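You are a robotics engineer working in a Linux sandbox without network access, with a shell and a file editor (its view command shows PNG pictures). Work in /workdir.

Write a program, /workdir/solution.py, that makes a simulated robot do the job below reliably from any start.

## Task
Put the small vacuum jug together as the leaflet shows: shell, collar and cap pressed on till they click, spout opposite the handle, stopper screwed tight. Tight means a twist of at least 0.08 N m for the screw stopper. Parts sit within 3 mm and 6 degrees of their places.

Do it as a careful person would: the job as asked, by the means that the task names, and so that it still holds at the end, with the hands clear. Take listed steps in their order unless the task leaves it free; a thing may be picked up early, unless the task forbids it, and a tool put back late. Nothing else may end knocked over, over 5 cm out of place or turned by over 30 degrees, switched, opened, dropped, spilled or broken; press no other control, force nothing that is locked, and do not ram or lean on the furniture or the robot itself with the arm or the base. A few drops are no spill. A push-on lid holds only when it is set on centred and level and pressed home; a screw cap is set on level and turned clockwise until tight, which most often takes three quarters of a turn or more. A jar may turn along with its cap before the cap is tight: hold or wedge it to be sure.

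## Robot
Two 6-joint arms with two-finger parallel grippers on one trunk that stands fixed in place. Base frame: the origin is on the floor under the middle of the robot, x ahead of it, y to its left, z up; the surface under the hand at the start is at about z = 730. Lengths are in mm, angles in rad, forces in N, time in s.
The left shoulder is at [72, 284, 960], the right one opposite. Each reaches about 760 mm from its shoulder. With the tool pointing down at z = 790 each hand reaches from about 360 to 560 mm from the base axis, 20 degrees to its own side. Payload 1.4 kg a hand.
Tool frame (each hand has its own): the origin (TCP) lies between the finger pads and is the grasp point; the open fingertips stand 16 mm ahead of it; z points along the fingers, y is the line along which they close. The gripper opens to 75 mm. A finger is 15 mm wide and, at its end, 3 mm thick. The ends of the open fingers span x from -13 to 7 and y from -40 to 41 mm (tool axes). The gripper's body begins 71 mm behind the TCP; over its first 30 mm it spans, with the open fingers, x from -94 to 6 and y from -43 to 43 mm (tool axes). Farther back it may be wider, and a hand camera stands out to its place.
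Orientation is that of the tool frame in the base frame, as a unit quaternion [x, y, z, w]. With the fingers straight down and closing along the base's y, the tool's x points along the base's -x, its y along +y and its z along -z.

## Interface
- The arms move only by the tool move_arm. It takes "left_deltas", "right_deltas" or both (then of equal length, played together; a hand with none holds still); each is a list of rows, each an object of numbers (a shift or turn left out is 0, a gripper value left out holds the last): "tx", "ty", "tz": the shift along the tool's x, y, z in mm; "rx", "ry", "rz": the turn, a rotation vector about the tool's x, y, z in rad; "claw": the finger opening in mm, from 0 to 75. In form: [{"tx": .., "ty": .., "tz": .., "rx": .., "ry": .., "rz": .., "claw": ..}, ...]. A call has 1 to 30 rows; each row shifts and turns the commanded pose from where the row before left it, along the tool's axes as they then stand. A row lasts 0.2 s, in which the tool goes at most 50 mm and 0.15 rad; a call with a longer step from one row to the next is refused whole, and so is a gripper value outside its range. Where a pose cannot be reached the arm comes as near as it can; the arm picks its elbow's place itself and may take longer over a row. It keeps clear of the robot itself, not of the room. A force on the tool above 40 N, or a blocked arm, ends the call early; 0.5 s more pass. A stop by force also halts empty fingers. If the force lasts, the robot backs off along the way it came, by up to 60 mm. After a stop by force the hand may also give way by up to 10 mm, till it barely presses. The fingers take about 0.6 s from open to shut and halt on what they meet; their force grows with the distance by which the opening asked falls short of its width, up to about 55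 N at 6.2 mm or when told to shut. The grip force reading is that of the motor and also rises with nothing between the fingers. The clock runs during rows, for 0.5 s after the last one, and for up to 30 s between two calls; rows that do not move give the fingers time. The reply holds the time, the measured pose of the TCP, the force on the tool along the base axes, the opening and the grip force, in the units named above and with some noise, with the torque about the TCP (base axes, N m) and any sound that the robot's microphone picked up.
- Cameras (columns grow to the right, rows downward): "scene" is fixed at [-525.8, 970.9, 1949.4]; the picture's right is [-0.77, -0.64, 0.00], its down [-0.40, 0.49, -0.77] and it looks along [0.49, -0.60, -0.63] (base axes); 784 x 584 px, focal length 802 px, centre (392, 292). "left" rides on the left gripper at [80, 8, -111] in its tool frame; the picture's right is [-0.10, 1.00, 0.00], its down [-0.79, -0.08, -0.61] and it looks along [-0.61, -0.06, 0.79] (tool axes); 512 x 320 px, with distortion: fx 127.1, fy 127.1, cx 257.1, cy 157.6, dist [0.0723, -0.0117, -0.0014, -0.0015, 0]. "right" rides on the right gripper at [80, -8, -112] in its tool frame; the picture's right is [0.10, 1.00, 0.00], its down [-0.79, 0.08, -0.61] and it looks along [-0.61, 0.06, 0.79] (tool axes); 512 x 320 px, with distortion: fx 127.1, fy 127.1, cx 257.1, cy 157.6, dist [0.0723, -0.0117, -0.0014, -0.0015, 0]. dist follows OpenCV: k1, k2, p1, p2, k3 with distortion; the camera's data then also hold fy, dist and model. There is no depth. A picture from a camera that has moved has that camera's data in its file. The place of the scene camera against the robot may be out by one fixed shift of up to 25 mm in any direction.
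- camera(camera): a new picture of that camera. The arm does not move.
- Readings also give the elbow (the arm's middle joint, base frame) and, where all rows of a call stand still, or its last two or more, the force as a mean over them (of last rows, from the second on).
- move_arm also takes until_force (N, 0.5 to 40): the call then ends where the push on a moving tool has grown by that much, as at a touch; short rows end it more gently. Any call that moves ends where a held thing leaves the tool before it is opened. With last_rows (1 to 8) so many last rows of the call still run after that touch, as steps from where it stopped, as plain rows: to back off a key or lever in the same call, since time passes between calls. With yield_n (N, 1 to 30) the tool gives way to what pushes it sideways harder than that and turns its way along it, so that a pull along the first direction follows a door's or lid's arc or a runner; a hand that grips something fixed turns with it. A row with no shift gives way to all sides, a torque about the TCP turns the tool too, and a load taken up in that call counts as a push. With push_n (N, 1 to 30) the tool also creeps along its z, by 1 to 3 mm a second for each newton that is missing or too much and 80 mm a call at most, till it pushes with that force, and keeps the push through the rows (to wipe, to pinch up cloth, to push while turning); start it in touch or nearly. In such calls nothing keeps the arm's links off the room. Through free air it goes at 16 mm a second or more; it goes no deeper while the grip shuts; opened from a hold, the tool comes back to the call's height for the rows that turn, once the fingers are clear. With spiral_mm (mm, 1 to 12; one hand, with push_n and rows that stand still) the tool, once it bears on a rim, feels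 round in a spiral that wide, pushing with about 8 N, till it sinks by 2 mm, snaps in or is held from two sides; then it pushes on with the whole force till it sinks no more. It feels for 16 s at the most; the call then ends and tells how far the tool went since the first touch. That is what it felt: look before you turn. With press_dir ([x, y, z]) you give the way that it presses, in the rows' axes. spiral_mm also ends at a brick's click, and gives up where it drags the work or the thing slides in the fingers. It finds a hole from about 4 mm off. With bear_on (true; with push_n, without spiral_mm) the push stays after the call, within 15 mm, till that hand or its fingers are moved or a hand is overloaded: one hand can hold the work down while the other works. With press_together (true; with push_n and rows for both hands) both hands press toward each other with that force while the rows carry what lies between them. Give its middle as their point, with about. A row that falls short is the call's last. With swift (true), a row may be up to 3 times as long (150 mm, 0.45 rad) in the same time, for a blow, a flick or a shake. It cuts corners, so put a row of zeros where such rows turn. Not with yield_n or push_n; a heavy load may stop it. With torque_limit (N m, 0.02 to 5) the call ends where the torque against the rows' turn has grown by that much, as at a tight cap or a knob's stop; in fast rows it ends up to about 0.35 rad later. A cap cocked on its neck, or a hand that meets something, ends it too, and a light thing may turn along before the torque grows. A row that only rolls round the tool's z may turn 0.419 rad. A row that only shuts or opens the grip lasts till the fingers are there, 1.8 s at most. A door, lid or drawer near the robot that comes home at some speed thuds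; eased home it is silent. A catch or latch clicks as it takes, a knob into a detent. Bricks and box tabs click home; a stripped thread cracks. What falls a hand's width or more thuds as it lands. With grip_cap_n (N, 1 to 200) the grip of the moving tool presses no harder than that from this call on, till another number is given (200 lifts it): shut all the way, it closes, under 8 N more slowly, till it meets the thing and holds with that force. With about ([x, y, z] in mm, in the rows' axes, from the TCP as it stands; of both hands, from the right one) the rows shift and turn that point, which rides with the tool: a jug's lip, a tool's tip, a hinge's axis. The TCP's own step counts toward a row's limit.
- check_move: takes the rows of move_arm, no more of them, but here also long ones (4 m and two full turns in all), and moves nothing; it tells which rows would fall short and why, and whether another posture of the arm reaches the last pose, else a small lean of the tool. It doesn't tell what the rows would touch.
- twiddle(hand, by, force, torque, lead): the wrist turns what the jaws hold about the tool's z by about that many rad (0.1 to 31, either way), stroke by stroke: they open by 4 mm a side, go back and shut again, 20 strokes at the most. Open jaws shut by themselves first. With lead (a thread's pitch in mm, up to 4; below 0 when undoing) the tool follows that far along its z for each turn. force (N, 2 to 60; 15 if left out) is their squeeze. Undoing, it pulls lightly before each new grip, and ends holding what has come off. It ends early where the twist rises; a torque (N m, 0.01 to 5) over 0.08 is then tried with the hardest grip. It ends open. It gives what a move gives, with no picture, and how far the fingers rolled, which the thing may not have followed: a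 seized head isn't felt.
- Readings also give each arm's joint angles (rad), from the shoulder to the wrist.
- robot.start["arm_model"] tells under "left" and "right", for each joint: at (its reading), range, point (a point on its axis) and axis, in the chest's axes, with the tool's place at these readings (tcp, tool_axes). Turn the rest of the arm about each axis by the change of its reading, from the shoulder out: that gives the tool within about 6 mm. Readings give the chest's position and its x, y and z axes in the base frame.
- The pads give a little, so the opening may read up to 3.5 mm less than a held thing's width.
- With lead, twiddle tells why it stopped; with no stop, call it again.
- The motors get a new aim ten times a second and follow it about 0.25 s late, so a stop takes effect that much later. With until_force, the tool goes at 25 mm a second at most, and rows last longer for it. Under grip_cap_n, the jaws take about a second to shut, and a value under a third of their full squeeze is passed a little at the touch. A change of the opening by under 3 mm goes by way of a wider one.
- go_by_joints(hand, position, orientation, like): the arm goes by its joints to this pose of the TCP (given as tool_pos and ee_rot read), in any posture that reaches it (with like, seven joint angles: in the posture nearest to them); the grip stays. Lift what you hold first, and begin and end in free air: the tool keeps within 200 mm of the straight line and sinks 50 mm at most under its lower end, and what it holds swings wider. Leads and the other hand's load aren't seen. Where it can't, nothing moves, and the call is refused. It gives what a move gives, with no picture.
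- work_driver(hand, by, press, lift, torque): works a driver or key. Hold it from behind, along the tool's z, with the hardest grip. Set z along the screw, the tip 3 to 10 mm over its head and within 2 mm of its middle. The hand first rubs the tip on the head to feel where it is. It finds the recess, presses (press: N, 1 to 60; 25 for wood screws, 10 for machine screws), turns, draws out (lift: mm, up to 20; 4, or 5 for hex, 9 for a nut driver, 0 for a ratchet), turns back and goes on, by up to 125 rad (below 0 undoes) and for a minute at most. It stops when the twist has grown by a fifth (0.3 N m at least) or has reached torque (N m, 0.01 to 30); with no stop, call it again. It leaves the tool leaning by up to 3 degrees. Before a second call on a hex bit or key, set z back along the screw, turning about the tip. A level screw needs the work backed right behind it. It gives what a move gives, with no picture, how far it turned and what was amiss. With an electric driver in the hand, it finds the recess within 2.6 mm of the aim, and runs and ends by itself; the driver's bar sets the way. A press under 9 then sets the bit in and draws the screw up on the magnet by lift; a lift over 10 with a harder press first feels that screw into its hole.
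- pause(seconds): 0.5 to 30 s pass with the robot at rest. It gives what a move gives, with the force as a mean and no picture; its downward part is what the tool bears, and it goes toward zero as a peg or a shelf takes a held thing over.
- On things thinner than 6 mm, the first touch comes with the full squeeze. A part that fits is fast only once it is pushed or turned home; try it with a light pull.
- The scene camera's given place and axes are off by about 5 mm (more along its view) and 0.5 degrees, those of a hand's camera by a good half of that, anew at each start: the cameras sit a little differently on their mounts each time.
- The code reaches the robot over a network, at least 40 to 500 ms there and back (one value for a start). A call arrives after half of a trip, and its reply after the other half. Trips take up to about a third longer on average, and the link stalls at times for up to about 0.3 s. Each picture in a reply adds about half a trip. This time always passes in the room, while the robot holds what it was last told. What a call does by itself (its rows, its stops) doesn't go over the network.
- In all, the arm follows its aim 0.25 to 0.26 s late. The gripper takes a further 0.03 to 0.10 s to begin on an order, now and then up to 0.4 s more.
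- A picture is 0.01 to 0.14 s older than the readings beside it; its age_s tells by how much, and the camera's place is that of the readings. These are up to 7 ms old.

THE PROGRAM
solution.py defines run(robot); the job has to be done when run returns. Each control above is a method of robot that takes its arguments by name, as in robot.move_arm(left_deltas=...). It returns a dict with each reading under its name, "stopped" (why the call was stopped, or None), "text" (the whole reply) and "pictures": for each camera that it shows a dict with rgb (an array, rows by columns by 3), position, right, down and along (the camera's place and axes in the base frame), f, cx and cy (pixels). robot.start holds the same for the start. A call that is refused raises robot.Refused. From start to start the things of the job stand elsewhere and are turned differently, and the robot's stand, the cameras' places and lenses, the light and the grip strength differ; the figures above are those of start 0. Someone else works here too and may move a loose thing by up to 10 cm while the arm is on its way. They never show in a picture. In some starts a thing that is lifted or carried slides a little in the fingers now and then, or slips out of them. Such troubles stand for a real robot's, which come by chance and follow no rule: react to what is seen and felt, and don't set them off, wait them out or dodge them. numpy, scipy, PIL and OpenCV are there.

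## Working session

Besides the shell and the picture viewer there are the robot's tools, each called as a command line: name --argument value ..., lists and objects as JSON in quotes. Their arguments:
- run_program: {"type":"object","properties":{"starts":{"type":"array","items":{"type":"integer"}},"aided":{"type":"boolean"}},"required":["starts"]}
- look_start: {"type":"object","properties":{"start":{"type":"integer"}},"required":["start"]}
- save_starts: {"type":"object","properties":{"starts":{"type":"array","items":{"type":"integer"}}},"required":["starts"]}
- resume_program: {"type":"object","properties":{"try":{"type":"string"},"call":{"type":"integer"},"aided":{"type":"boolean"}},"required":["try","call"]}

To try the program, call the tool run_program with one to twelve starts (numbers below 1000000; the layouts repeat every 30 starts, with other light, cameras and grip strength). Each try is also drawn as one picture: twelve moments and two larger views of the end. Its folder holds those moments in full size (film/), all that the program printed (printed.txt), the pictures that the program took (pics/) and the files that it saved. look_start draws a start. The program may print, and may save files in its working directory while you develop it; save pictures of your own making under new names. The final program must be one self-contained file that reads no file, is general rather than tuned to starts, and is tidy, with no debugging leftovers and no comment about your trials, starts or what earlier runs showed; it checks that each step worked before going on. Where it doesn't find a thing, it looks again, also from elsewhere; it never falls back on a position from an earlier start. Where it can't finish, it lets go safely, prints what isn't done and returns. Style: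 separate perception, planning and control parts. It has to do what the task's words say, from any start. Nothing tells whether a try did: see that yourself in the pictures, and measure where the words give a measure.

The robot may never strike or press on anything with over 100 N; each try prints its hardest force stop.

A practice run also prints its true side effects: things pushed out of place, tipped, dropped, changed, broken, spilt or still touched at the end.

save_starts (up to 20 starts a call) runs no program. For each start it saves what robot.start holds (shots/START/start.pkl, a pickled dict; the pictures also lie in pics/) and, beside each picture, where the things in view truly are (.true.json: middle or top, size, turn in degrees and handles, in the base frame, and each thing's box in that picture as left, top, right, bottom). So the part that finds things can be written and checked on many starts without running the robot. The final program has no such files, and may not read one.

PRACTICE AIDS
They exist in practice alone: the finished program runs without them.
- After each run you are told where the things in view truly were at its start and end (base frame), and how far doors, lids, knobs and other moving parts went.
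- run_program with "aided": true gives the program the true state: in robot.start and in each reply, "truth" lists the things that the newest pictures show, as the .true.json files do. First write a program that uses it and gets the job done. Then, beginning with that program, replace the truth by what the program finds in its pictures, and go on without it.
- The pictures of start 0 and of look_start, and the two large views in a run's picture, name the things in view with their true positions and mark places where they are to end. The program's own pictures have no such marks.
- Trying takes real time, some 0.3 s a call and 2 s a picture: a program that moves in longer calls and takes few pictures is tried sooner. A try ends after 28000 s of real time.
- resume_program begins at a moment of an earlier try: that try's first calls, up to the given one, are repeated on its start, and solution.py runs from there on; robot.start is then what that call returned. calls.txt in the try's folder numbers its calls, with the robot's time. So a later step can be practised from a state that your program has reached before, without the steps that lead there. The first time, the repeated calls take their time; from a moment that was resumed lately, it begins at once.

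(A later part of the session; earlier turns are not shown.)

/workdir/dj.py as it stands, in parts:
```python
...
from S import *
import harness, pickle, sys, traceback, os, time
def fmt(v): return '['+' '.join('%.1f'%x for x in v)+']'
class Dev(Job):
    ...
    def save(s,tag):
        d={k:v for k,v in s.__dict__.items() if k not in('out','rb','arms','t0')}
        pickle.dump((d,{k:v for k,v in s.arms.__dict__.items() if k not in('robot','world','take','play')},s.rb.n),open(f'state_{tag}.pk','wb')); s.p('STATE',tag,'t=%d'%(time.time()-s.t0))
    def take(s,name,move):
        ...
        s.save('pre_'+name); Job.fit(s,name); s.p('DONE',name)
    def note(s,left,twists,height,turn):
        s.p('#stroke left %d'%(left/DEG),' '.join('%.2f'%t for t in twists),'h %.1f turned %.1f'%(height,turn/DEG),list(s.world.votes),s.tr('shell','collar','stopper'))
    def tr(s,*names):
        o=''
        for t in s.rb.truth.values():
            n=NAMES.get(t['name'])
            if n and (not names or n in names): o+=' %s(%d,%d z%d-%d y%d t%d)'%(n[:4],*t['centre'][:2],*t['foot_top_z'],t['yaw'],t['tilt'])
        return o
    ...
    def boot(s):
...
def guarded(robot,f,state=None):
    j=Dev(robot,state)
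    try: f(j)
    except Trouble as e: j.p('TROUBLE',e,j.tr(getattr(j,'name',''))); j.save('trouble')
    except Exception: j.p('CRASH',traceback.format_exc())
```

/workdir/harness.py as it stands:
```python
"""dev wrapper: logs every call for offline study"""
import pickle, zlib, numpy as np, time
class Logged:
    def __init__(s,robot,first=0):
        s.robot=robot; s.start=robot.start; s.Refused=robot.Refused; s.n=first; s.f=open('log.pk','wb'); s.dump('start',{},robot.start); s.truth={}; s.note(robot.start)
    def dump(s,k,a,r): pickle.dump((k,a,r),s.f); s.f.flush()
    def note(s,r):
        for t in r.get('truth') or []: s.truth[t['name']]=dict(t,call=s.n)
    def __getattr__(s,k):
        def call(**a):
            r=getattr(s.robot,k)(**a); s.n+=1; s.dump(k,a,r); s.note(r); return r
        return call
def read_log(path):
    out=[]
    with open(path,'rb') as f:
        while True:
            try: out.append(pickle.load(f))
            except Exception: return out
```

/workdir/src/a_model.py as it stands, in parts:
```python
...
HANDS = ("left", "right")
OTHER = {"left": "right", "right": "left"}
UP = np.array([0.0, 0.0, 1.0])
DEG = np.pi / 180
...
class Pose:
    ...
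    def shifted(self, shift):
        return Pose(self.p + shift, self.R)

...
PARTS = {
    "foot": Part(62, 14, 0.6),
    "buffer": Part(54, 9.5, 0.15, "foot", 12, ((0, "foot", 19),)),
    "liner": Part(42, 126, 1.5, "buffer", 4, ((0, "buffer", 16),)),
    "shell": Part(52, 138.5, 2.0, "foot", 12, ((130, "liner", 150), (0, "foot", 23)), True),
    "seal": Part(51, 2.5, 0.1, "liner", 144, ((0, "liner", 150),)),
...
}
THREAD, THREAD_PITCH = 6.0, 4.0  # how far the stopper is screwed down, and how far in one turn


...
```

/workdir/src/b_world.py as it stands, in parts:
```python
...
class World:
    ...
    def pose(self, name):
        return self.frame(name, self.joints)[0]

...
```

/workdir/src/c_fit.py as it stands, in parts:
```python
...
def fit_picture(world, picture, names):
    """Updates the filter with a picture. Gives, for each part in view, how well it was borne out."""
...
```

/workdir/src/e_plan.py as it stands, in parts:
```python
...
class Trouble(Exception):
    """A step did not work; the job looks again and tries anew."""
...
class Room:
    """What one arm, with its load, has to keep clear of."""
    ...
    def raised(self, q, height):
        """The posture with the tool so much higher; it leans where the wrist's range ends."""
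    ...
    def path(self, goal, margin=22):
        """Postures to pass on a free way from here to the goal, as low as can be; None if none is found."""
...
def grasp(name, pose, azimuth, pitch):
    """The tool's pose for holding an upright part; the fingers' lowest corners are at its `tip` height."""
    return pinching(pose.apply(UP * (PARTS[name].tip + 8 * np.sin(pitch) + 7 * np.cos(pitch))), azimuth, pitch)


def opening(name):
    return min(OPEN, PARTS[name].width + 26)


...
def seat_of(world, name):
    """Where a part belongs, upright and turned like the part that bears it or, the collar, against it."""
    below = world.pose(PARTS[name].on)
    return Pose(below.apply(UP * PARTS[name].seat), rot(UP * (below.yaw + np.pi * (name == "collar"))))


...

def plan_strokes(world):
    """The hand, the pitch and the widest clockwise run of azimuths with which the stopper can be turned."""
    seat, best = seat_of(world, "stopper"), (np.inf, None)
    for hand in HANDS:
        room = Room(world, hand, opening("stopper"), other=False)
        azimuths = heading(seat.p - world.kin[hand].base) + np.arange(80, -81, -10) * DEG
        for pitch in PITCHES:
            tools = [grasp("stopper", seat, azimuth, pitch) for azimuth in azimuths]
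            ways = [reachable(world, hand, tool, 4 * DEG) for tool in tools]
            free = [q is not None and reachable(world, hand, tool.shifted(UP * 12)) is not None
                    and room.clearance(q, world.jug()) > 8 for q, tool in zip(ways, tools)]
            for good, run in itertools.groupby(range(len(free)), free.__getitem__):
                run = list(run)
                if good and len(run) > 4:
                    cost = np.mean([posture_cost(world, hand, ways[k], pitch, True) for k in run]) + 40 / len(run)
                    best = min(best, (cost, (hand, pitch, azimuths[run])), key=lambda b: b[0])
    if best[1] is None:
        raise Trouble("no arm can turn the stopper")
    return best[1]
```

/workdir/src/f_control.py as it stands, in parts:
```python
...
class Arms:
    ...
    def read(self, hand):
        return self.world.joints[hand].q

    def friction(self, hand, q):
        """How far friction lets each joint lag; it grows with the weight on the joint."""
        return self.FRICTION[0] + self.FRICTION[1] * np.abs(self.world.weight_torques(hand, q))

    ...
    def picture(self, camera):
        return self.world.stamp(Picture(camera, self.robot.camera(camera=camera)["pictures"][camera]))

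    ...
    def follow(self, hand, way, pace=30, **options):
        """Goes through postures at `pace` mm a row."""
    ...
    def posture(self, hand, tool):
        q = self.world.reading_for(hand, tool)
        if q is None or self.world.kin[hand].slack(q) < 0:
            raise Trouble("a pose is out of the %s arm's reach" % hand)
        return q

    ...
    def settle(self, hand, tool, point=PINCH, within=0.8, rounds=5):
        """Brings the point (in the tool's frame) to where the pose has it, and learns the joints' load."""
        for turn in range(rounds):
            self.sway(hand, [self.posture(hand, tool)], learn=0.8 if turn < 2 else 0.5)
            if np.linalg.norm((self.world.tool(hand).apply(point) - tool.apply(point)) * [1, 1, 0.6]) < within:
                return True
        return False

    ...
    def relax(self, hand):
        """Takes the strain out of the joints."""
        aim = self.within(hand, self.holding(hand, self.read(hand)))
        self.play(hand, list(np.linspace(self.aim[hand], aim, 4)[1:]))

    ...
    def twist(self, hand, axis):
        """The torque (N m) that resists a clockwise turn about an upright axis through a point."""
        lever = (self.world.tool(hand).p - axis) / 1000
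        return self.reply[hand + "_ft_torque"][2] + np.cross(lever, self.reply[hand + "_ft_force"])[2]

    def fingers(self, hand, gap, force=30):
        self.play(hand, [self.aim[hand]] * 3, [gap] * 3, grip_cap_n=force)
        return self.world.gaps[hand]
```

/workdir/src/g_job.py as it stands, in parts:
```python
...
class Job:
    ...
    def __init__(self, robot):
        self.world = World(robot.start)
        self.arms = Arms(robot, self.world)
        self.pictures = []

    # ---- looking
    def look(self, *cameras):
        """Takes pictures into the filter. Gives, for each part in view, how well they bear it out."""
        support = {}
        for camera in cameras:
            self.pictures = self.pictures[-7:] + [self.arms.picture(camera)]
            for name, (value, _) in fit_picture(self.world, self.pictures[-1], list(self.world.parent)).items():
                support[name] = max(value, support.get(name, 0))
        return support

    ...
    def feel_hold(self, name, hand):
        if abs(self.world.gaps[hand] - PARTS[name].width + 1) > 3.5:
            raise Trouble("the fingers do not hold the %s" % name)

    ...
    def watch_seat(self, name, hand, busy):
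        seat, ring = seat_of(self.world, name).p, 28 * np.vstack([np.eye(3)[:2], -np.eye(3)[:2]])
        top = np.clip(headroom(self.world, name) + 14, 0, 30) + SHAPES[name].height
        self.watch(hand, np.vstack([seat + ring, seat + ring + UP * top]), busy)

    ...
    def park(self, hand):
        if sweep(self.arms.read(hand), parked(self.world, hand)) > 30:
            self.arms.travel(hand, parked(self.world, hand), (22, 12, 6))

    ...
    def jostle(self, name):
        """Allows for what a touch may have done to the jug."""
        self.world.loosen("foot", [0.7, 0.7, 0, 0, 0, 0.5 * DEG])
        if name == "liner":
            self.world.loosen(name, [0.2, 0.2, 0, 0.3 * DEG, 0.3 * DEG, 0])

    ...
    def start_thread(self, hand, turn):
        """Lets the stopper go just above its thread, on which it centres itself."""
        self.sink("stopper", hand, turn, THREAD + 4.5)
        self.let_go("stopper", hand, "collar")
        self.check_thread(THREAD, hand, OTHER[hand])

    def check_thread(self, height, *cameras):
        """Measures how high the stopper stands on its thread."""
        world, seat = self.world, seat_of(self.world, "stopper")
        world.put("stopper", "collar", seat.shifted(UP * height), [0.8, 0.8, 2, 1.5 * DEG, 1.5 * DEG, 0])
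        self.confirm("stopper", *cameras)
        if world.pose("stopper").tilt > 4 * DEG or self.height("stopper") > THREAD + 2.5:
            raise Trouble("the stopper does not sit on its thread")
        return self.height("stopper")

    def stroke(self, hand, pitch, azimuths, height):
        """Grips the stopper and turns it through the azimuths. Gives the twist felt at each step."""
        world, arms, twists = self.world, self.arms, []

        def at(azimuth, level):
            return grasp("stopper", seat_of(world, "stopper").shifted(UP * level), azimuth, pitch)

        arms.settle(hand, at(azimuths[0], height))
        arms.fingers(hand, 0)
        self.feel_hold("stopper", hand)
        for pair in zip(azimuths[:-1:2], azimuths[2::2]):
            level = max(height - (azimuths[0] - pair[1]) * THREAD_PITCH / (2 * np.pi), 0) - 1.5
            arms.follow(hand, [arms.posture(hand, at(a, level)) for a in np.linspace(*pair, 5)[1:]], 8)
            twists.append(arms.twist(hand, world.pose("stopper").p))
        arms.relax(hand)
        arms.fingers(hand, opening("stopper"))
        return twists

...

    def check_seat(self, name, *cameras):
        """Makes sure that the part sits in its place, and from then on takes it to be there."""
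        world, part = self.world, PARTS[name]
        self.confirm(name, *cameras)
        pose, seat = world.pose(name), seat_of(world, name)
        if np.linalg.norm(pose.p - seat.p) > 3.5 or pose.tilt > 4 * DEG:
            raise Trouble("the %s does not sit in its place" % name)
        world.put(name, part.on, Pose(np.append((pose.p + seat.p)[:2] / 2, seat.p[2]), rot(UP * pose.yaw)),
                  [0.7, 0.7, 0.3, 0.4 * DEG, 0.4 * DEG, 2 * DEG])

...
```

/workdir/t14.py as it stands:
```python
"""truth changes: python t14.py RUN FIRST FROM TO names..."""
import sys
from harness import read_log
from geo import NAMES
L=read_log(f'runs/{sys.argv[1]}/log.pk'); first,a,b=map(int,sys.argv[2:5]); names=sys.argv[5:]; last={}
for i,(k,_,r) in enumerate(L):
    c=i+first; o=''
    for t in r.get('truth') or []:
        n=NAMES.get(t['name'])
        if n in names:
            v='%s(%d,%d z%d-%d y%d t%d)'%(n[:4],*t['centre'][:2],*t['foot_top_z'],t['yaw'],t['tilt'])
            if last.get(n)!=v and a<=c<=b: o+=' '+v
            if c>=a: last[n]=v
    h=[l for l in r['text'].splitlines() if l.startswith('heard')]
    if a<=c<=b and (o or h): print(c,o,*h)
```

```bash
cd /workdir
python - <<'EOF'
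p='src/g_job.py'; s=open(p).read()
a=s.index('    def stroke(self'); b=s.index('    def check_seat(')
s=s[:a]+'''    def stroke(self, hand, pitch, azimuths, thread):
        """Grips the stopper and turns it till the wrist's range ends or it is tight. Gives the last azimuth."""
        world, arms, azimuth = self.world, self.arms, azimuths[0]
        arms.settle(hand, stopper_grasp(world, azimuth, pitch, thread.height))
        arms.fingers(hand, 0)
        self.feel_hold("stopper", hand)
        while azimuth > azimuths[-1] + 0.5 * DEG and not thread.tight:
            step = min(thread.step, azimuth - azimuths[-1])
            azimuth -= step
            arms.follow(hand, [arms.posture(hand, stopper_grasp(world, azimuth, pitch, thread.height - thread.bearing))], 12)
            thread.note(step, arms.twist(hand, world.pose("stopper").p))
        arms.relax(hand)
        arms.fingers(hand, opening("stopper"))
        return azimuth

    def screw(self):
        """Screws the stopper down stroke by stroke."""
        world, arms, thread = self.world, self.arms, self.screwed
        hand, pitch, azimuths = plan_strokes(world)

        def postures(run):
            return [arms.posture(hand, stopper_grasp(world, azimuth, pitch, thread.height + 2)) for azimuth in run]

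        busy = postures(azimuths)
        arms.fingers(hand, opening("stopper"))
        self.go(hand, Room(world, hand).raised(busy[0], 40), busy)
        self.watch_seat("stopper", OTHER[hand], busy[::2] + [busy[len(busy) // 2]])
        arms.follow(hand, busy[:1], 8)
        while not thread.tight:
            if thread.turned > 3 * thread.TURNS:
                raise Trouble("the stopper does not get tight")
            thread.seen(self.check_thread(thread.height, hand, OTHER[hand]))
            last = self.stroke(hand, pitch, azimuths, thread)
            self.jostle(None)
            self.note(thread)
            if not thread.tight:
                arms.follow(hand, postures(azimuths[azimuths > last - DEG][::-1]), 20)
        arms.follow(hand, [Room(world, hand).raised(arms.read(hand), 40)], 8)
        world.put("stopper", "collar", seat_of(world, "stopper"), [0.8, 0.8, 2, 1.5 * DEG, 1.5 * DEG, 0])
        self.check_seat("stopper", hand, OTHER[hand])

'''+s[b:]
s=s.replace('''        self.pictures = []
''','''        self.screwed = Thread()
''')
s=s.replace('''            self.pictures = self.pictures[-7:] + [self.arms.picture(camera)]
            for name, (value, _) in fit_picture(self.world, self.pictures[-1], list(self.world.parent)).items():''','''            for name, (value, _) in fit_picture(self.world, self.arms.picture(camera), list(self.world.parent)).items():''')
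s=s.replace('THREAD + 4.5','Thread.DEPTH + 4.5').replace('self.check_thread(THREAD,','self.check_thread(Thread.DEPTH,').replace('> THREAD + 2.5','> Thread.DEPTH + 2.5')
open(p,'w').write(s)
p='src/a_model.py'; s=open(p).read()
s=s.replace('''THREAD, THREAD_PITCH = 6.0, 4.0  # how far the stopper is screwed down, and how far in one turn
''','')
open(p,'w').write(s)
p='src/e_plan.py'; s=open(p).read()
s=s.replace('''def plan_strokes(world):''','''def stopper_grasp(world, azimuth, pitch, height=0.0):
    return grasp("stopper", seat_of(world, "stopper").shifted(UP * height), azimuth, pitch)


def plan_strokes(world):''').replace('''[grasp("stopper", seat, azimuth, pitch) for''','''[stopper_grasp(world, azimuth, pitch) for''')
open(p,'w').write(s)
p='src/f_control.py'; s=open(p).read()
s+='''

class Thread:
    """Follows the screwing of the stopper. Near the end its seal is squeezed, and then it meets a firm stop.

    The steps grow small there, since a twist of twice TIGHT would wrench the collar off.
    """

    DEPTH, TURNS, TIGHT = 6.0, 3 * np.pi, 0.19

    def __init__(self):
        self.turned, self.twists, self.tight = 0.0, [], False

    @property
    def height(self):
        return self.DEPTH * max(1 - self.turned / self.TURNS, 0)

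    @property
    def bearing(self):
        """How far the hand aims below the stopper: more if the jug seems to turn along."""
        return 1.5 + np.clip((self.turned - self.TURNS - 30 * DEG) / (10 * DEG), 0, 4)

    @property
    def step(self):
        if self.rise(3) > 0.07:
            return 1 * DEG
        return 3 * DEG if self.rise(1) > 0.08 or self.turned > self.TURNS - 45 * DEG else 12 * DEG

    def rise(self, count):
        """By how much the last twists exceed those of the free run, which are the joints' friction."""
        return np.mean(self.twists[-count:]) - np.median(self.twists[:36]) if len(self.twists) > 4 else 0.0

    def seen(self, height):
        if abs(height - self.height) > 2.5:
            self.turned = self.TURNS * np.clip(1 - height / self.DEPTH, 0, 1)

    def note(self, step, twist):
        self.turned += step
        self.twists.append(twist)
        self.tight = self.height < 1.5 and self.rise(1) > self.TIGHT and self.rise(5) > 0.09
'''
open(p,'w').write(s)
p='dj.py'; s=open(p).read()
a=s.index('    def note(s'); b=s.index('    def tr(s')
s=s[:a]+'''    def note(s,t):
        k=getattr(s,'k',0); s.k=len(t.twists)
        s.p('#stroke turned %d'%(t.turned/DEG),' '.join('%d'%(100*x) for x in t.twists[k:]),t.tight,s.tr('shell','collar','stopper'))
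'''+s[b:]
s=s.replace("s.p('STATE',tag,'t=%d'%(time.time()-s.t0))","s.p('STATE',tag,'t=%d cpu=%d rss=%d'%(time.time()-s.t0,time.process_time(),resource.getrusage(0).ru_maxrss/1024))").replace("import harness,","import resource, harness,")
open(p,'w').write(s)
EOF
cat > solution.py <<'EOF'
import sys; sys.path.insert(0,'/workdir')
from dj import *
def go(j):
    j.boot()
    for n in PARTS:
        j.step(n)
        if n=='stopper': j.save('pre_screw'); j.screw()
    for h in HANDS: j.park(h)
    j.look('scene'); j.p('END',j.tr()); j.save('end')
def run(robot): guarded(robot,go)
EOF
cat > rep.sh <<'EOF'
#!/bin/bash
# rep.sh RUNNO : compact report
for d in $(ls -d runs/$1_start* | sort -V); do echo "== $d $(grep -c DONE $d/out.txt) $(grep STATE $d/out.txt | tail -1)"; grep -E "TROUBLE|trouble |CRASH|#stroke.*True|HEARD.*(pop|thud|crack)|STOP|RESYNC|Error" $d/out.txt | cut -c1-${2:-230}; done
EOF
chmod +x rep.sh; python -c "import dj"; free -m; env | grep -i -E "omp|thread|blas"
```

```text
               total        used        free      shared  buff/cache   available
Mem:            3984         365        3423          13         420        3619
Swap:              0           0           0
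```

run_program --starts '[0,3,4,5,7,8,9,10,11,12]' --aided true

```text
start 0: the program ran to its end; ended at 1114 s after 432 calls; force stops 0; side effects: none; picture: runs/035_start0/film.png
truly, at the start (base frame, mm): jug foot middle [389.0, -37.0, 741.0], turned 40.0 degrees; buffer ring middle [243.0, -129.0, 738.0], turned 104.0 degrees; silvered liner middle [273.0, 138.0, 805.0], turned -15.0 degrees; sealing ring middle [236.0, -37.0, 735.0], turned -136.0 degrees; tea infuser middle [217.0, -250.0, 770.0], turned -115.0 degrees; steel shell middle [346.0, 356.0, 804.0], turned -85.0 degrees; pouring collar middle [476.0, -299.0, 750.0], turned -160.0 degrees; screw stopper middle [374.0, -249.0, 743.0], turned 11.0 degrees; steel cap middle [332.0, -368.0, 737.0], turned 87.0 degrees; leaflet middle [677.0, 46.0, 863.0], turned -86.0 degrees
truly, at the end (base frame, mm): jug foot middle [389.0, -35.0, 741.0], turned 36.0 degrees; steel shell middle [406.0, -21.0, 816.0], turned -139.0 degrees; pouring collar middle [383.0, -41.0, 897.0], turned -140.0 degrees; screw stopper middle [389.0, -35.0, 923.0], turned -143.0 degrees; steel cap middle [389.0, -35.0, 934.0], turned 147.0 degrees

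start 3: the program ran to its end; ended at 554 s after 202 calls; force stops 0; side effects: vj collar is still touched; picture: runs/035_start3/film.png
truly, at the start (base frame, mm): jug foot middle [440.0, 105.0, 741.0], turned 59.0 degrees; buffer ring middle [304.0, 213.0, 738.0], turned -79.0 degrees; silvered liner middle [513.0, 251.0, 805.0], turned -35.0 degrees; sealing ring middle [421.0, -81.0, 735.0], turned 125.0 degrees; tea infuser middle [550.0, -41.0, 770.0], turned 144.0 degrees; steel shell middle [303.0, 406.0, 804.0], turned 157.0 degrees; pouring collar middle [291.0, 5.0, 750.0], turned -178.0 degrees; screw stopper middle [406.0, -210.0, 743.0], turned 5.0 degrees; steel cap middle [539.0, -351.0, 737.0], turned -178.0 degrees
truly, at the end (base frame, mm): jug foot middle [440.0, 104.0, 741.0], turned 59.0 degrees; silvered liner middle [440.0, 103.0, 821.0], turned -66.0 degrees; sealing ring middle [440.0, 104.0, 895.0], turned 139.0 degrees; tea infuser middle [550.0, -41.0, 770.0], turned 144.0 degrees; steel shell middle [456.0, 89.0, 816.0], turned 135.0 degrees; pouring collar middle [434.0, 111.0, 897.0], turned 136.0 degrees; screw stopper middle [406.0, -210.0, 743.0], turned 5.0 degrees; steel cap middle [539.0, -351.0, 737.0], turned -178.0 degrees; leaflet middle [718.0, 99.0, 863.0], turned -91.0 degrees

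start 4: the program ran to its end; ended at 1047 s after 420 calls; force stops 0; side effects: none; picture: runs/035_start4/film.png
truly, at the start (base frame, mm): jug foot middle [365.0, 57.0, 741.0], turned 52.0 degrees; buffer ring middle [652.0, 46.0, 738.0], turned -172.0 degrees; silvered liner middle [519.0, 148.0, 805.0], turned 85.0 degrees; sealing ring middle [545.0, 30.0, 735.0], turned -19.0 degrees; tea infuser middle [550.0, -88.0, 770.0], turned 94.0 degrees; steel shell middle [386.0, 262.0, 804.0], turned 0.0 degrees; pouring collar middle [628.0, 147.0, 750.0], turned -75.0 degrees; screw stopper middle [348.0, -193.0, 743.0], turned -29.0 degrees; steel cap middle [323.0, -86.0, 737.0], turned -91.0 degrees
truly, at the end (base frame, mm): jug foot middle [363.0, 59.0, 741.0], turned 48.0 degrees; steel shell middle [353.0, 79.0, 816.0], turned -64.0 degrees; pouring collar middle [367.0, 51.0, 897.0], turned -65.0 degrees; screw stopper middle [363.0, 59.0, 923.0], turned 177.0 degrees; steel cap middle [363.0, 59.0, 934.0], turned -76.0 degrees

start 5: the program ran to its end; ended at 326 s after 128 calls; force stops 0; side effects: none; picture: runs/035_start5/film.png
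truly, at the start (base frame, mm): jug foot middle [398.0, 201.0, 741.0], turned -8.0 degrees; buffer ring middle [383.0, -175.0, 738.0], turned -43.0 degrees; silvered liner middle [498.0, 20.0, 805.0], turned -26.0 degrees; sealing ring middle [605.0, 74.0, 735.0], turned -145.0 degrees; tea infuser middle [481.0, -184.0, 770.0], turned 72.0 degrees; steel shell middle [542.0, 374.0, 804.0], turned 113.0 degrees; pouring collar middle [628.0, -246.0, 750.0], turned 138.0 degrees; screw stopper middle [532.0, -103.0, 743.0], turned 146.0 degrees; steel cap middle [480.0, -348.0, 737.0], turned -120.0 degrees
truly, at the end (base frame, mm): jug foot middle [398.0, 201.0, 741.0], turned -8.0 degrees; buffer ring middle [397.0, 200.0, 750.0], turned -2.0 degrees; silvered liner middle [397.0, 200.0, 821.0], turned -8.0 degrees; sealing ring middle [605.0, 74.0, 735.0], turned -145.0 degrees; tea infuser middle [481.0, -184.0, 770.0], turned 72.0 degrees; steel shell middle [641.0, 368.0, 768.0], turned 44.0 degrees; pouring collar middle [628.0, -246.0, 750.0], turned 138.0 degrees; screw stopper middle [532.0, -103.0, 743.0], turned 146.0 degrees; steel cap middle [480.0, -348.0, 737.0], turned -120.0 degrees; leaflet middle [832.0, -43.0, 863.0], turned -95.0 degrees

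start 7: the program ran to its end; ended at 1050 s after 417 calls; force stops 0; side effects: none; picture: runs/035_start7/film.png
truly, at the start (base frame, mm): jug foot middle [362.0, -22.0, 741.0], turned 96.0 degrees; buffer ring middle [246.0, -8.0, 738.0], turned 78.0 degrees; silvered liner middle [456.0, 181.0, 805.0], turned 158.0 degrees; sealing ring middle [485.0, -329.0, 735.0], turned -3.0 degrees; tea infuser middle [353.0, -212.0, 770.0], turned -140.0 degrees; steel shell middle [340.0, 468.0, 804.0], turned -112.0 degrees; pouring collar middle [501.0, -45.0, 750.0], turned -28.0 degrees; screw stopper middle [247.0, -286.0, 743.0], turned 66.0 degrees; steel cap middle [560.0, -206.0, 737.0], turned -158.0 degrees
truly, at the end (base frame, mm): jug foot middle [362.0, -21.0, 741.0], turned 89.0 degrees; steel shell middle [365.0, 1.0, 816.0], turned -98.0 degrees; pouring collar middle [360.0, -30.0, 897.0], turned -99.0 degrees; screw stopper middle [362.0, -21.0, 923.0], turned -93.0 degrees; steel cap middle [362.0, -21.0, 934.0], turned -130.0 degrees

start 8: the program ran to its end; ended at 1208 s after 480 calls; force stops 0; side effects: none; picture: runs/035_start8/film.png
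truly, at the start (base frame, mm): jug foot middle [535.0, 34.0, 741.0], turned 84.0 degrees; buffer ring middle [413.0, 95.0, 738.0], turned -67.0 degrees; silvered liner middle [492.0, 265.0, 805.0], turned -118.0 degrees; sealing ring middle [546.0, -188.0, 735.0], turned 124.0 degrees; tea infuser middle [488.0, -282.0, 770.0], turned 121.0 degrees; steel shell middle [459.0, 477.0, 804.0], turned 45.0 degrees; pouring collar middle [360.0, -79.0, 750.0], turned -42.0 degrees; screw stopper middle [444.0, -372.0, 743.0], turned 80.0 degrees; steel cap middle [388.0, -187.0, 737.0], turned 57.0 degrees
truly, at the end (base frame, mm): jug foot middle [534.0, 37.0, 741.0], turned 48.0 degrees; steel shell middle [525.0, 58.0, 816.0], turned -67.0 degrees; pouring collar middle [537.0, 29.0, 897.0], turned -68.0 degrees; screw stopper middle [534.0, 37.0, 923.0], turned -72.0 degrees; steel cap middle [534.0, 37.0, 934.0], turned 86.0 degrees

start 9: the program ran to its end; ended at 95 s after 32 calls; force stops 0; side effects: vj buffer is still touched; picture: runs/035_start9/film.png
truly, at the start (base frame, mm): jug foot middle [396.0, 89.0, 741.0], turned 170.0 degrees; buffer ring middle [473.0, 232.0, 738.0], turned -157.0 degrees; silvered liner middle [553.0, 338.0, 805.0], turned -29.0 degrees; sealing ring middle [469.0, -278.0, 735.0], turned -172.0 degrees; tea infuser middle [351.0, -282.0, 770.0], turned -1.0 degrees; steel shell middle [286.0, 386.0, 804.0], turned 33.0 degrees; pouring collar middle [529.0, -137.0, 750.0], turned 131.0 degrees; screw stopper middle [427.0, -88.0, 743.0], turned -68.0 degrees; steel cap middle [389.0, -367.0, 737.0], turned 113.0 degrees
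truly, at the end (base frame, mm): jug foot middle [396.0, 89.0, 741.0], turned 170.0 degrees; buffer ring middle [392.0, 88.0, 774.0], turned -157.0 degrees; silvered liner middle [553.0, 338.0, 805.0], turned -29.0 degrees; sealing ring middle [469.0, -278.0, 735.0], turned -172.0 degrees; tea infuser middle [351.0, -282.0, 770.0], turned -1.0 degrees; steel shell middle [286.0, 386.0, 804.0], turned 33.0 degrees; pouring collar middle [529.0, -137.0, 750.0], turned 131.0 degrees; screw stopper middle [427.0, -88.0, 743.0], turned -68.0 degrees; steel cap middle [389.0, -367.0, 737.0], turned 113.0 degrees; leaflet middle [745.0, 22.0, 863.0], turned -89.0 degrees

start 10: the program ran to its end; ended at 1324 s after 504 calls; force stops 0; side effects: none; picture: runs/035_start10/film.png
truly, at the start (base frame, mm): jug foot middle [495.0, 120.0, 741.0], turned 109.0 degrees; buffer ring middle [355.0, 345.0, 738.0], turned -91.0 degrees; silvered liner middle [471.0, 354.0, 805.0], turned 9.0 degrees; sealing ring middle [409.0, -67.0, 735.0], turned 139.0 degrees; tea infuser middle [451.0, -307.0, 770.0], turned -119.0 degrees; steel shell middle [602.0, 345.0, 804.0], turned 101.0 degrees; pouring collar middle [567.0, -79.0, 750.0], turned -101.0 degrees; screw stopper middle [330.0, 46.0, 743.0], turned -127.0 degrees; steel cap middle [564.0, -229.0, 737.0], turned 70.0 degrees; leaflet middle [754.0, 10.0, 863.0], turned -83.0 degrees
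truly, at the end (base frame, mm): jug foot middle [498.0, 118.0, 741.0], turned 99.0 degrees; steel shell middle [488.0, 98.0, 816.0], turned 65.0 degrees; pouring collar middle [502.0, 125.0, 897.0], turned 61.0 degrees; screw stopper middle [498.0, 118.0, 923.0], turned 71.0 degrees; steel cap middle [498.0, 118.0, 934.0], turned 127.0 degrees

start 11: the program ran to its end; ended at 78 s after 28 calls; force stops 0; side effects: none; picture: runs/035_start11/film.png
truly, at the start (base frame, mm): jug foot middle [485.0, 249.0, 741.0], turned -69.0 degrees; buffer ring middle [294.0, 302.0, 738.0], turned 71.0 degrees; silvered liner middle [307.0, 180.0, 805.0], turned -168.0 degrees; sealing ring middle [306.0, 390.0, 735.0], turned 50.0 degrees; tea infuser middle [477.0, -134.0, 770.0], turned -78.0 degrees; steel shell middle [358.0, 551.0, 804.0], turned 99.0 degrees; pouring collar middle [341.0, -149.0, 750.0], turned 90.0 degrees; screw stopper middle [535.0, 127.0, 743.0], turned -150.0 degrees; steel cap middle [259.0, 14.0, 737.0], turned 84.0 degrees
truly, at the end (base frame, mm): jug foot middle [485.0, 249.0, 741.0], turned -69.0 degrees; buffer ring middle [290.0, 310.0, 738.0], turned 71.0 degrees; silvered liner middle [307.0, 180.0, 805.0], turned -168.0 degrees; sealing ring middle [306.0, 390.0, 735.0], turned 50.0 degrees; tea infuser middle [477.0, -134.0, 770.0], turned -78.0 degrees; steel shell middle [358.0, 551.0, 804.0], turned 99.0 degrees; pouring collar middle [341.0, -149.0, 750.0], turned 90.0 degrees; screw stopper middle [535.0, 127.0, 743.0], turned -150.0 degrees; steel cap middle [259.0, 14.0, 737.0], turned 84.0 degrees; leaflet middle [722.0, 231.0, 863.0], turned -92.0 degrees

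start 12: the program ran to its end; ended at 170 s after 63 calls; force stops 0; side effects: none; picture: runs/035_start12/film.png
truly, at the start (base frame, mm): jug foot middle [247.0, 241.0, 741.0], turned 89.0 degrees; buffer ring middle [493.0, 163.0, 738.0], turned 165.0 degrees; silvered liner middle [495.0, 285.0, 805.0], turned 176.0 degrees; sealing ring middle [314.0, 44.0, 735.0], turned -86.0 degrees; tea infuser middle [295.0, -300.0, 770.0], turned 24.0 degrees; steel shell middle [363.0, 402.0, 804.0], turned -73.0 degrees; pouring collar middle [319.0, -118.0, 750.0], turned 72.0 degrees; screw stopper middle [466.0, -34.0, 743.0], turned -144.0 degrees; steel cap middle [385.0, 129.0, 737.0], turned -98.0 degrees; leaflet middle [681.0, 128.0, 863.0], turned -85.0 degrees
truly, at the end (base frame, mm): jug foot middle [247.0, 241.0, 741.0], turned 89.0 degrees; buffer ring middle [245.0, 243.0, 753.0], turned 150.0 degrees; silvered liner middle [495.0, 285.0, 805.0], turned 176.0 degrees; sealing ring middle [314.0, 44.0, 735.0], turned -86.0 degrees; tea infuser middle [295.0, -300.0, 770.0], turned 24.0 degrees; steel shell middle [363.0, 402.0, 804.0], turned -73.0 degrees; pouring collar middle [319.0, -118.0, 750.0], turned 72.0 degrees; screw stopper middle [466.0, -34.0, 743.0], turned -144.0 degrees; steel cap middle [385.0, 129.0, 737.0], turned -98.0 degrees; leaflet middle [681.0, 128.0, 863.0], turned -85.0 degrees
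```

```bash
cd /workdir; ./rep.sh 035 330
```

```text
== runs/035_start0 8 [432] STATE end t=1231 cpu=70 rss=280
[180] trouble the collar is not where it should be
[181] RESYNC collar
[390] #stroke turned 547 8 5 9 7 6 12 13 15 14 15 16 19 23 21 20 19 24 23 23 17 20 25 21 23 31 True  shel(406,-21 z742-890 y-139 t0) coll(383,-41 z876-917 y-140 t0) stop(389,-35 z909-936 y-143 t0)
== runs/035_start3 4 [202] STATE trouble t=541 cpu=41 rss=274
[198] press/sway l  off[-0.7 -0.1 -0.2] lean[0.1 0.3] F [2.3 -0.1 7.4] gap 58.0  HEARD ['snap, pop']
[202] trouble the collar did not click
[202] TROUBLE the collar did not click  coll(434,111 z876-917 y136 t0)
[202] STATE trouble t=541 cpu=41 rss=274
== runs/035_start4 8 [420] STATE end t=1169 cpu=68 rss=280
[128] trouble the seal is not where it should be
[129] RESYNC seal
[380] #stroke turned 546 5 9 13 5 10 11 11 13 15 13 14 13 20 17 19 19 16 13 18 19 22 21 20 20 20 16 17 29 True  shel(353,79 z742-890 y-64 t0) coll(367,51 z876-917 y-65 t0) stop(363,59 z909-936 y177 t0)
== runs/035_start5 2 [128] STATE trouble t=318 cpu=26 rss=274
[127] bring/go/travel l [529.8 394.4 1033.7] F [1.8 0.6 2.6] gap 21.8 STOP stopped in row 8 (left hand): the held thing left the tool; the commanded pose is now the measured one 
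[128] trouble the left arm was stopped on its way
[128] TROUBLE the left arm was stopped on its way  shel(641,368 z681-856 y44 t94)
[128] STATE trouble t=318 cpu=26 rss=274
== runs/035_start7 8 [417] STATE end t=1173 cpu=73 rss=280
[236] trouble the stopper is not where it should be
[237] RESYNC stopper
[378] #stroke turned 550 5 11 11 8 9 8 13 12 18 17 18 18 19 20 19 18 22 21 24 12 14 16 20 21 21 25 27 32 True  shel(365,1 z742-890 y-99 t0) coll(360,-30 z876-917 y-99 t0) stop(361,-21 z909-936 y-93 t0)
== runs/035_start8 8 [480] STATE end t=1327 cpu=66 rss=274
[114] trouble the shell is not where it should be
[115] RESYNC shell
[437] #stroke turned 561 16 19 16 17 22 19 22 17 17 22 28 27 26 12 11 23 21 18 21 18 16 14 14 26 35 32 35 True  shel(525,58 z742-890 y-67 t0) coll(537,29 z876-917 y-68 t0) stop(534,37 z909-936 y-72 t0)
== runs/035_start9 0 [32] STATE trouble t=114 cpu=14 rss=274
[32] trouble the right arm was stopped on its way
[32] TROUBLE the right arm was stopped on its way  buff(392,88 z764-783 y-157 t2)
[32] STATE trouble t=114 cpu=14 rss=274
== runs/035_start10 8 [504] STATE end t=1526 cpu=77 rss=280
[442] #stroke turned 550 9 10 10 8 10 12 15 13 12 18 21 23 19 22 21 19 15 19 24 19 22 20 21 24 26 23 21 33 True  shel(488,98 z742-890 y65 t0) coll(502,126 z876-917 y61 t0) stop(497,118 z909-936 y71 t0)
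== runs/035_start11 0 [28] STATE trouble t=94 cpu=12 rss=274
[26] take/fingers l [295.4 303.0 750.8] F [0.6 0.2 0.7] gap 27.1 STOP stopped in row 3 (left hand): the held thing left the tool; the commanded pose is now the measured one 
[27] trouble the fingers do not hold the buffer
[28] TROUBLE the fingers do not hold the buffer  buff(290,310 z730-746 y71 t0)
[28] STATE trouble t=94 cpu=12 rss=274
== runs/035_start12 0 [63] STATE trouble t=207 cpu=19 rss=274
[62] trouble the buffer does not sit in its place
[63] TROUBLE the buffer does not sit in its place  buff(245,243 z741-764 y150 t6)
[63] STATE trouble t=207 cpu=19 rss=274
```

```bash
cd /workdir && grep -E "^\[(18[6-9]|19[0-9]|20[0-2])\]" runs/035_start3/out.txt | cut -c1-200; python t14.py 035_start3 0 190 202 foot shell collar liner 2>&1 | cut -c1-200; echo; for r in 035_start0 035_start4 035_start7 035_start8 035_start10 033_start1 033_start15; do grep -B1 "HEARD" runs/$r/out.txt | grep -v "^--" | cut -c1-120 | awk 'NR%2==0'; done
```

```text
[186] thread/tap/sway l  off[-0.0 -1.9 31.9] lean[-1.0 0.5] F [-1.4 0.6 -2.0] gap 58.0  
[187] thread/tap/sway l  off[0.6 -2.6 31.6] lean[-1.1 0.5] F [2.7 -1.2 0.1] gap 58.0  
[188] thread/tap/sway l  off[0.3 -2.2 32.1] lean[-1.0 0.5] F [2.8 -1.1 1.1] gap 58.0  
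[189] thread/tap/sway l  off[1.0 -1.9 33.8] lean[-1.1 0.6] F [3.2 -1.5 -0.2] gap 58.0  
[190] thread/tap/sway l  off[-1.0 -0.1 31.5] lean[-0.6 0.4] F [2.0 -0.9 -1.1] gap 58.0  
[191] thread/tap/sway l  off[-0.1 -0.9 29.5] lean[-0.6 0.3] F [-0.7 1.5 -1.4] gap 58.0  
[192] thread/tap/dip l  off[-1.0 -0.1 20.0] lean[0.4 -0.2] F [-2.6 0.2 0.5] gap 58.0  
[193] thread/tap/sway l  off[0.8 -1.1 21.3] lean[-1.0 0.6] F [0.6 -1.0 -0.3] gap 58.0  
[194] thread/tap/dip l  off[-0.8 -0.2 9.9] lean[0.3 -0.1] F [-4.4 2.7 -0.1] gap 58.0  
[195] sink/glide/sway l  off[0.5 0.1 1.6] lean[-0.2 -0.0] F [3.9 -3.2 2.4] gap 58.0  
[196] sink/glide/sway l  off[0.5 0.1 2.1] lean[-0.3 0.1] F [2.2 -1.0 -0.5] gap 58.0  
[197] press/sway l  off[0.2 0.1 1.3] lean[-0.1 0.1] F [1.6 -1.7 3.1] gap 58.0  
[198] press/sway l  off[-0.7 -0.1 -0.2] lean[0.1 0.3] F [2.3 -0.1 7.4] gap 58.0  HEARD ['snap, pop']
[199] press/sway l  off[-0.8 -0.0 -0.9] lean[0.2 0.1] F [3.8 -1.1 10.6] gap 57.8  
[200] press/sway l  off[-1.0 -0.5 -1.6] lean[0.3 0.3] F [2.9 -1.9 15.9] gap 57.8  
[201] press/sway l  off[-1.0 -0.5 -2.8] lean[0.5 0.3] F [2.1 -0.3 19.7] gap 57.8  
[202] press/sway l  off[-1.6 -0.5 -4.1] lean[0.7 0.3] F [-2.5 1.0 22.0] gap 57.8  
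[202] trouble the collar did not click
[202] TROUBLE the collar did not click  coll(434,111 z876-917 y136 t0)
[202] STATE trouble t=541 cpu=41 rss=274
190  foot(440,104 z730-753 y59 t0) line(440,103 z746-896 y-66 t0) shel(456,89 z742-890 y135 t0) coll(432,110 z906-948 y136 t1)
191  coll(434,109 z903-946 y136 t1)
192  coll(433,110 z895-937 y136 t0)
193  coll(434,109 z895-939 y136 t1)
194  coll(433,110 z885-927 y136 t0)
195  coll(434,110 z877-918 y136 t0)
196  coll(434,110 z877-919 y136 t1)
197  coll(434,110 z876-918 y136 t1)
198  coll(433,111 z876-917 y136 t0) heard: snap, pop
199  coll(434,110 z876-917 y136 t0)
201  coll(434,111 z876-917 y136 t0)

[140] press/sway l  off[-0.5 0.6 -0.9] lean[0.1 -0.0] F [-1.3 0.0 4.3] gap 50.5  HEARD ['snap']
[215] sink/glide/sway r  off[-0.1 0.4 0.4] lean[-0.2 -0.0] F [2.6 1.5 1.6] gap 58.3  HEARD ['snap']
[423] press/sway r  off[-0.5 -0.1 0.1] lean[-0.0 -0.1] F [0.0 0.6 11.2] gap 57.8  HEARD ['snap']
[120] press/sway l  off[0.4 0.9 -0.2] lean[-0.2 -0.2] F [1.1 -0.8 5.7] gap 50.6  HEARD ['snap']
[200] press/sway l  off[0.4 1.5 -0.3] lean[-0.2 -0.3] F [-0.2 0.2 8.6] gap 57.7  HEARD ['snap']
[412] press/sway l  off[-0.2 -0.4 -0.5] lean[0.0 -0.0] F [1.4 -1.1 12.0] gap 58.0  HEARD ['snap']
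[128] press/sway l  off[0.1 0.2 -1.7] lean[-0.3 0.1] F [-0.3 1.2 4.5] gap 49.9  HEARD ['snap']
[191] press/sway l  off[-1.2 -0.3 -1.2] lean[0.3 -0.1] F [-0.3 -0.4 8.1] gap 57.7  HEARD ['snap']
[409] press/sway r  off[-1.0 -1.3 -0.8] lean[0.2 0.3] F [0.3 0.5 11.7] gap 58.0  HEARD ['snap']
[170] press/sway l  off[-1.2 -1.0 -2.1] lean[0.2 0.1] F [0.9 0.0 5.0] gap 50.6  HEARD ['snap']
[233] press/sway l  off[-0.5 -1.3 -0.3] lean[-0.1 -0.3] F [1.3 -0.9 4.5] gap 58.5  HEARD ['snap']
[472] press/sway l  off[-1.9 0.4 -3.5] lean[0.3 -0.1] F [-2.9 1.6 10.4] gap 58.3  HEARD ['snap']
[139] press/sway l  off[-0.6 0.2 -1.3] lean[0.1 -0.1] F [-0.6 -0.1 4.8] gap 50.5  HEARD ['snap']
[232] press/sway l  off[1.1 0.9 -1.6] lean[-0.1 -0.1] F [-1.7 0.0 2.2] gap 57.8  HEARD ['snap']
[496] press/sway l  off[-0.8 0.7 -1.0] lean[0.4 -0.1] F [-0.1 -0.3 10.5] gap 57.8  HEARD ['snap']
[120] press/sway l  off[-0.2 -0.1 -1.2] lean[0.0 -0.2] F [0.4 -0.2 5.3] gap 50.4  HEARD ['snap']
[182] press/sway r  off[-0.5 -0.3 -0.8] lean[0.3 0.1] F [-0.9 -0.5 2.9] gap 57.8  HEARD ['snap']
[338] press/sway r  off[-1.7 -0.6 0.2] lean[0.1 -0.0] F [-0.1 -0.6 13.4] gap 57.8  HEARD ['snap']
[146] press/sway l  off[-1.8 -0.3 -1.3] lean[0.3 -0.0] F [-1.5 3.3 2.3] gap 50.0  HEARD ['snap']
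[210] press/sway r  off[-0.7 -1.1 -0.9] lean[0.0 0.2] F [0.2 -0.1 2.3] gap 58.5  HEARD ['snap']
[356] screw/stroke r  off[0.3 -0.2 1.1] lean[0.2 -0.2] F [0.1 -0.1 3.0] gap 53.0  HEARD ['pop']
```

```bash
cd /workdir && tail -8 runs/035_start9/out.txt | cut -c1-200; python - <<'EOF'
from harness import read_log
L=read_log('runs/035_start9/log.pk'); print(L[31][2]['text'][:900]); print(len(L[31][1]['right_deltas']))
EOF
echo; grep -E "^\[(2[0-8])\]" runs/035_start11/out.txt | cut -c1-200; echo;  grep -E "^\[(2[6-9]|[3-6][0-9])\]" runs/035_start12/out.txt | cut -c1-200
```

```text
[28]   look left foot 0.79/1.0 buff 0.49/1.0  pinch[-0.5 -0.1 16.1] | true [472.0 233.0] z755-771 t0 err [0.6 1.0 1.7]
[29] bring/go/travel l  off[-2.1 -1.5 24.3] lean[0.4 0.0] F [0.0 0.2 2.0] gap 52.5  
[30] watch/<genexpr>/travel r  off[-2.6 -1.3 23.5] lean[0.5 0.0] F [-1.0 -0.6 2.8] gap 75.0  
[31] watch/<genexpr>/travel r  off[-2.7 -1.4 23.4] lean[0.5 -0.0] F [-0.1 0.2 1.8] gap 75.0  
[32] <genexpr>/travel/take_over r  off[-2.8 -1.4 23.3] lean[0.5 -0.1] F [0.1 0.4 -0.8] gap 75.0  
[32] trouble the right arm was stopped on its way
[32] TROUBLE the right arm was stopped on its way  buff(392,88 z764-783 y-157 t2)
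[32] STATE trouble t=114 cpu=14 rss=274
time: 94.3
left_tool_pos: [391.7, 76.5, 789.8]
left_ee_rot: [0.255, 0.967, -0.003, 0.016]
left_ft_force: [-0.5, 1.2, 1.5]
left_ft_torque: [0.04, 0.07, -0.01]
left_finger_gap: 52.5
left_grip_force: 27.7
left_joint angles: [0.586, 0.803, 0.0, 1.47, 0.838, 1.574, 0.07]
left_elbow: [234.9, 184.0, 1143.9]
right_tool_pos: [237.7, 75.0, 845.1]
right_ee_rot: [0.753, -0.566, -0.067, -0.328]
right_ft_force: [-0.1, 0.2, 1.8]
right_ft_torque: [-0.08, 0.0, -0.07]
right_finger_gap: 75.0
right_grip_force: 0.1
right_joint angles: [1.215, 0.291, 0.0, 2.211, -0.042, 1.625, -0.656]
right_elbow: [93.1, -209.9, 1212.9]
right hand out of reach, approached as far as the arm can: row 15 (row 15: the arm would meet the robot's body; short by 7.0 mm and 0.0 rad)
right joints allow a turn about the tool's z of: [0.0, 0.0]
chest position: [-0.2, 0.1, 960.0]
chest axes: [[1.0, 0.0, 0.0], [0.0, 1.0, 0.0], [0.0, 0.0, 
18

[20] take/go/travel l [293.1 304.3 783.4] F [-0.7 1.3 2.1] gap 75.0  
[21]   look left foot 0.84/0.4 buff 0.70/1.0  | true [294.0 302.0] z730-746 t0 err [-0.3 1.2 0.0]
[22] take/line l [291.4 303.0 756.1] F [0.6 1.7 3.0] gap 75.0  
[23] take/settle/sway l [291.7 302.9 753.0] F [0.6 1.4 -0.6] gap 75.0  
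[24]   look left foot 0.93/0.3 buff 0.59/1.0  | true [294.0 302.0] z730-746 t0 err [-0.4 1.2 0.0]
[25] take/settle/sway l [292.5 303.5 748.0] F [-1.3 2.2 -0.4] gap 75.0  
[26] take/fingers l [295.4 303.0 750.8] F [0.6 0.2 0.7] gap 27.1 STOP stopped in row 3 (left hand): the held thing left the tool; the commanded pose is now the measured one 
[27] take/fingers/take_over l [295.5 303.0 750.7] F [-2.3 -0.8 0.2] gap 6.2  
[27] trouble the fingers do not hold the buffer
[28]   look scene foot 0.79/1.0 buff 0.42/0.7  | true [290.0 310.0] z730-746 t0 err [3.6 -6.7 0.0]
[28] TROUBLE the fingers do not hold the buffer  buff(290,310 z730-746 y71 t0)
[28] STATE trouble t=94 cpu=12 rss=274

[26] take/settle/sway l [492.1 163.2 747.6] F [0.0 -0.1 0.1] gap 74.9  
[27] take/fingers l [492.3 163.6 747.6] F [0.1 -0.1 0.6] gap 52.5  
[28] take l [493.7 163.1 773.6] F [0.9 0.2 -3.0] gap 52.5  
[29]   look left buff 0.45/1.0  pinch[-0.5 0.2 17.1] | true [494.0 162.0] z756-772 t0 err [-0.0 1.0 0.7]
[30] bring/go/travel l  off[1.5 -1.6 26.8] lean[-0.3 0.1] F [-1.2 1.4 2.5] gap 52.5  
[31] watch/<genexpr>/travel r  off[1.0 -1.5 26.4] lean[-0.3 0.1] F [0.3 -0.6 2.6] gap 74.9  
[32] watch/<genexpr>/travel r  off[0.6 -1.6 26.3] lean[-0.4 0.1] F [0.1 -0.4 3.2] gap 74.9  
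[33]   look left foot 0.82/0.7 buff 0.52/1.0 stop 0.00/0.7  off[1.9 -3.4 27.2] lean[-5.2 5.4] pinch[-1.0 0.4 16.3] | true [248.0 238.0] z766-783 t1 err [-0.1 0.8 2.2]
[34]   look right foot 0.83/1.0 buff 0.00/0.8  off[1.9 -3.4 27.3] lean[-5.2 5.4] pinch[-1.0 0.4 16.2] | true [248.0 238.0] z766-783 t1 err [-0.1 0.7 2.2]
[35] bring/settle/sway l  off[3.4 -1.3 21.9] lean[-0.8 0.3] F [-0.5 0.0 -0.8] gap 52.5  
[36] bring/settle/sway l  off[0.6 -0.1 21.3] lean[-0.0 0.0] F [-0.7 0.0 0.5] gap 52.5  
[37] tap/glide/sway l  off[5.1 -2.2 13.8] lean[-1.8 0.7] F [-2.2 0.4 1.7] gap 52.5  
[38] thread/tap/sway l  off[7.6 -2.9 13.9] lean[-2.1 0.9] F [-1.7 -0.1 0.1] gap 52.5  
[39]   look left foot 0.79/0.7 buff 0.51/0.9  off[8.0 -4.6 12.9] lean[-2.2 1.4] pinch[-1.8 0.8 16.2] | true [254.0 237.0] z750-773 t6 err [0.4 -0.0 1.9]
[40]   look right foot 0.77/0.8 buff 0.23/0.8  off[7.8 -4.4 12.9] lean[-1.7 0.9] pinch[-1.7 0.8 16.2] | true [254.0 237.0] z750-773 t6 err [0.3 0.1 1.8]
[41] thread/tap/sway l  off[7.2 -2.5 13.4] lean[-2.0 0.7] F [0.5 -0.5 -0.5] gap 52.5  
[42] thread/tap/sway l  off[6.0 -3.2 13.3] lean[-1.9 1.0] F [1.9 -0.4 -1.3] gap 52.5  
[43] thread/tap/sway l  off[6.7 -2.4 13.6] lean[-2.1 0.7] F [2.1 -0.9 -1.8] gap 52.5  
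[44] thread/tap/sway l  off[8.0 -3.6 14.0] lean[-2.2 1.0] F [-0.6 0.2 -1.5] gap 52.5  
[45] thread/tap/sway l  off[8.1 -3.2 14.1] lean[-2.1 0.9] F [0.7 -0.9 -1.3] gap 52.5  
[46] thread/tap/dip l  off[-1.8 1.0 4.6] lean[0.7 -0.4] F [-2.5 1.4 7.3] gap 52.5  
[47] thread/tap/dip l  off[-1.7 0.8 4.5] lean[0.7 -0.4] F [-0.3 1.3 6.3] gap 52.5  
[48] thread/tap/dip l  off[7.4 -2.6 13.0] lean[-1.7 0.6] F [2.4 -0.9 -2.7] gap 52.5  
[49] thread/tap/sway l  off[7.3 -3.7 14.3] lean[-2.0 0.9] F [1.8 -0.4 -1.2] gap 52.5  
[50]   look left foot 0.80/0.7 buff 0.49/0.9  off[7.0 -4.2 13.6] lean[-2.5 1.6] pinch[-1.9 0.9 16.6] | true [252.0 237.0] z751-774 t5 err [1.5 0.7 1.6]
[51]   look right foot 0.83/0.8 buff 0.27/0.8  off[6.9 -4.0 13.4] lean[-1.9 0.6] pinch[-2.0 1.0 16.6] | true [252.0 237.0] z751-774 t5 err [1.4 0.7 1.4]
[52] thread/tap/sway l  off[8.0 -3.7 14.1] lean[-2.2 1.0] F [0.1 0.0 0.3] gap 52.5  
[53] thread/tap/sway l  off[8.0 -3.2 14.2] lean[-2.3 0.9] F [1.8 -0.7 -0.8] gap 52.5  
[54] thread/tap/dip l  off[-2.3 1.4 4.0] lean[0.7 -0.5] F [-2.4 2.4 5.1] gap 52.5  
[55] thread/tap/dip l  off[-2.2 1.5 3.8] lean[0.7 -0.3] F [-2.0 0.2 7.0] gap 52.5  
[56] sink/glide/sway l  off[-1.4 1.4 3.4] lean[0.7 -0.3] F [-0.7 -0.5 8.4] gap 52.5  
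[57] press/sway l  off[-1.2 1.3 3.6] lean[0.7 -0.3] F [0.3 -1.0 2.5] gap 52.5  
[58] let_go/relax l  off[-1.2 1.5 3.7] lean[0.8 -0.3] F [0.1 -0.7 -0.1] gap 52.5  
[59] let_go/fingers l  off[-1.3 1.1 3.8] lean[0.8 -0.4] F [0.4 -0.2 0.4] gap 74.9  
[60] let_go l  off[-1.2 1.5 3.7] lean[0.8 -0.3] F [0.3 -0.4 -3.7] gap 74.9  
[61]   look left foot 0.84/0.9 buff 0.99/0.7  off[-2.6 1.7 1.4] lean[4.1 -1.1] | true [245.0 243.0] z741-764 t6 err [-0.3 0.1 -1.7]
[62]   look right foot 0.76/0.8 buff 0.65/0.7  off[-3.3 2.8 3.0] lean[4.8 -3.6] | true [245.0 243.0] z741-764 t6 err [-1.0 0.8 -0.1]
[62] trouble the buffer does not sit in its place
[63]   look scene foot 0.79/0.6 buff 1.00/0.4 coll 0.00/0.1  off[-3.4 2.9 2.9] lean[4.9 -3.3] | true [245.0 243.0] z741-764 t6 err [-1.1 0.9 -0.2]
[63] TROUBLE the buffer does not sit in its place  buff(245,243 z741-764 y150 t6)
[63] STATE trouble t=207 cpu=19 rss=274
```

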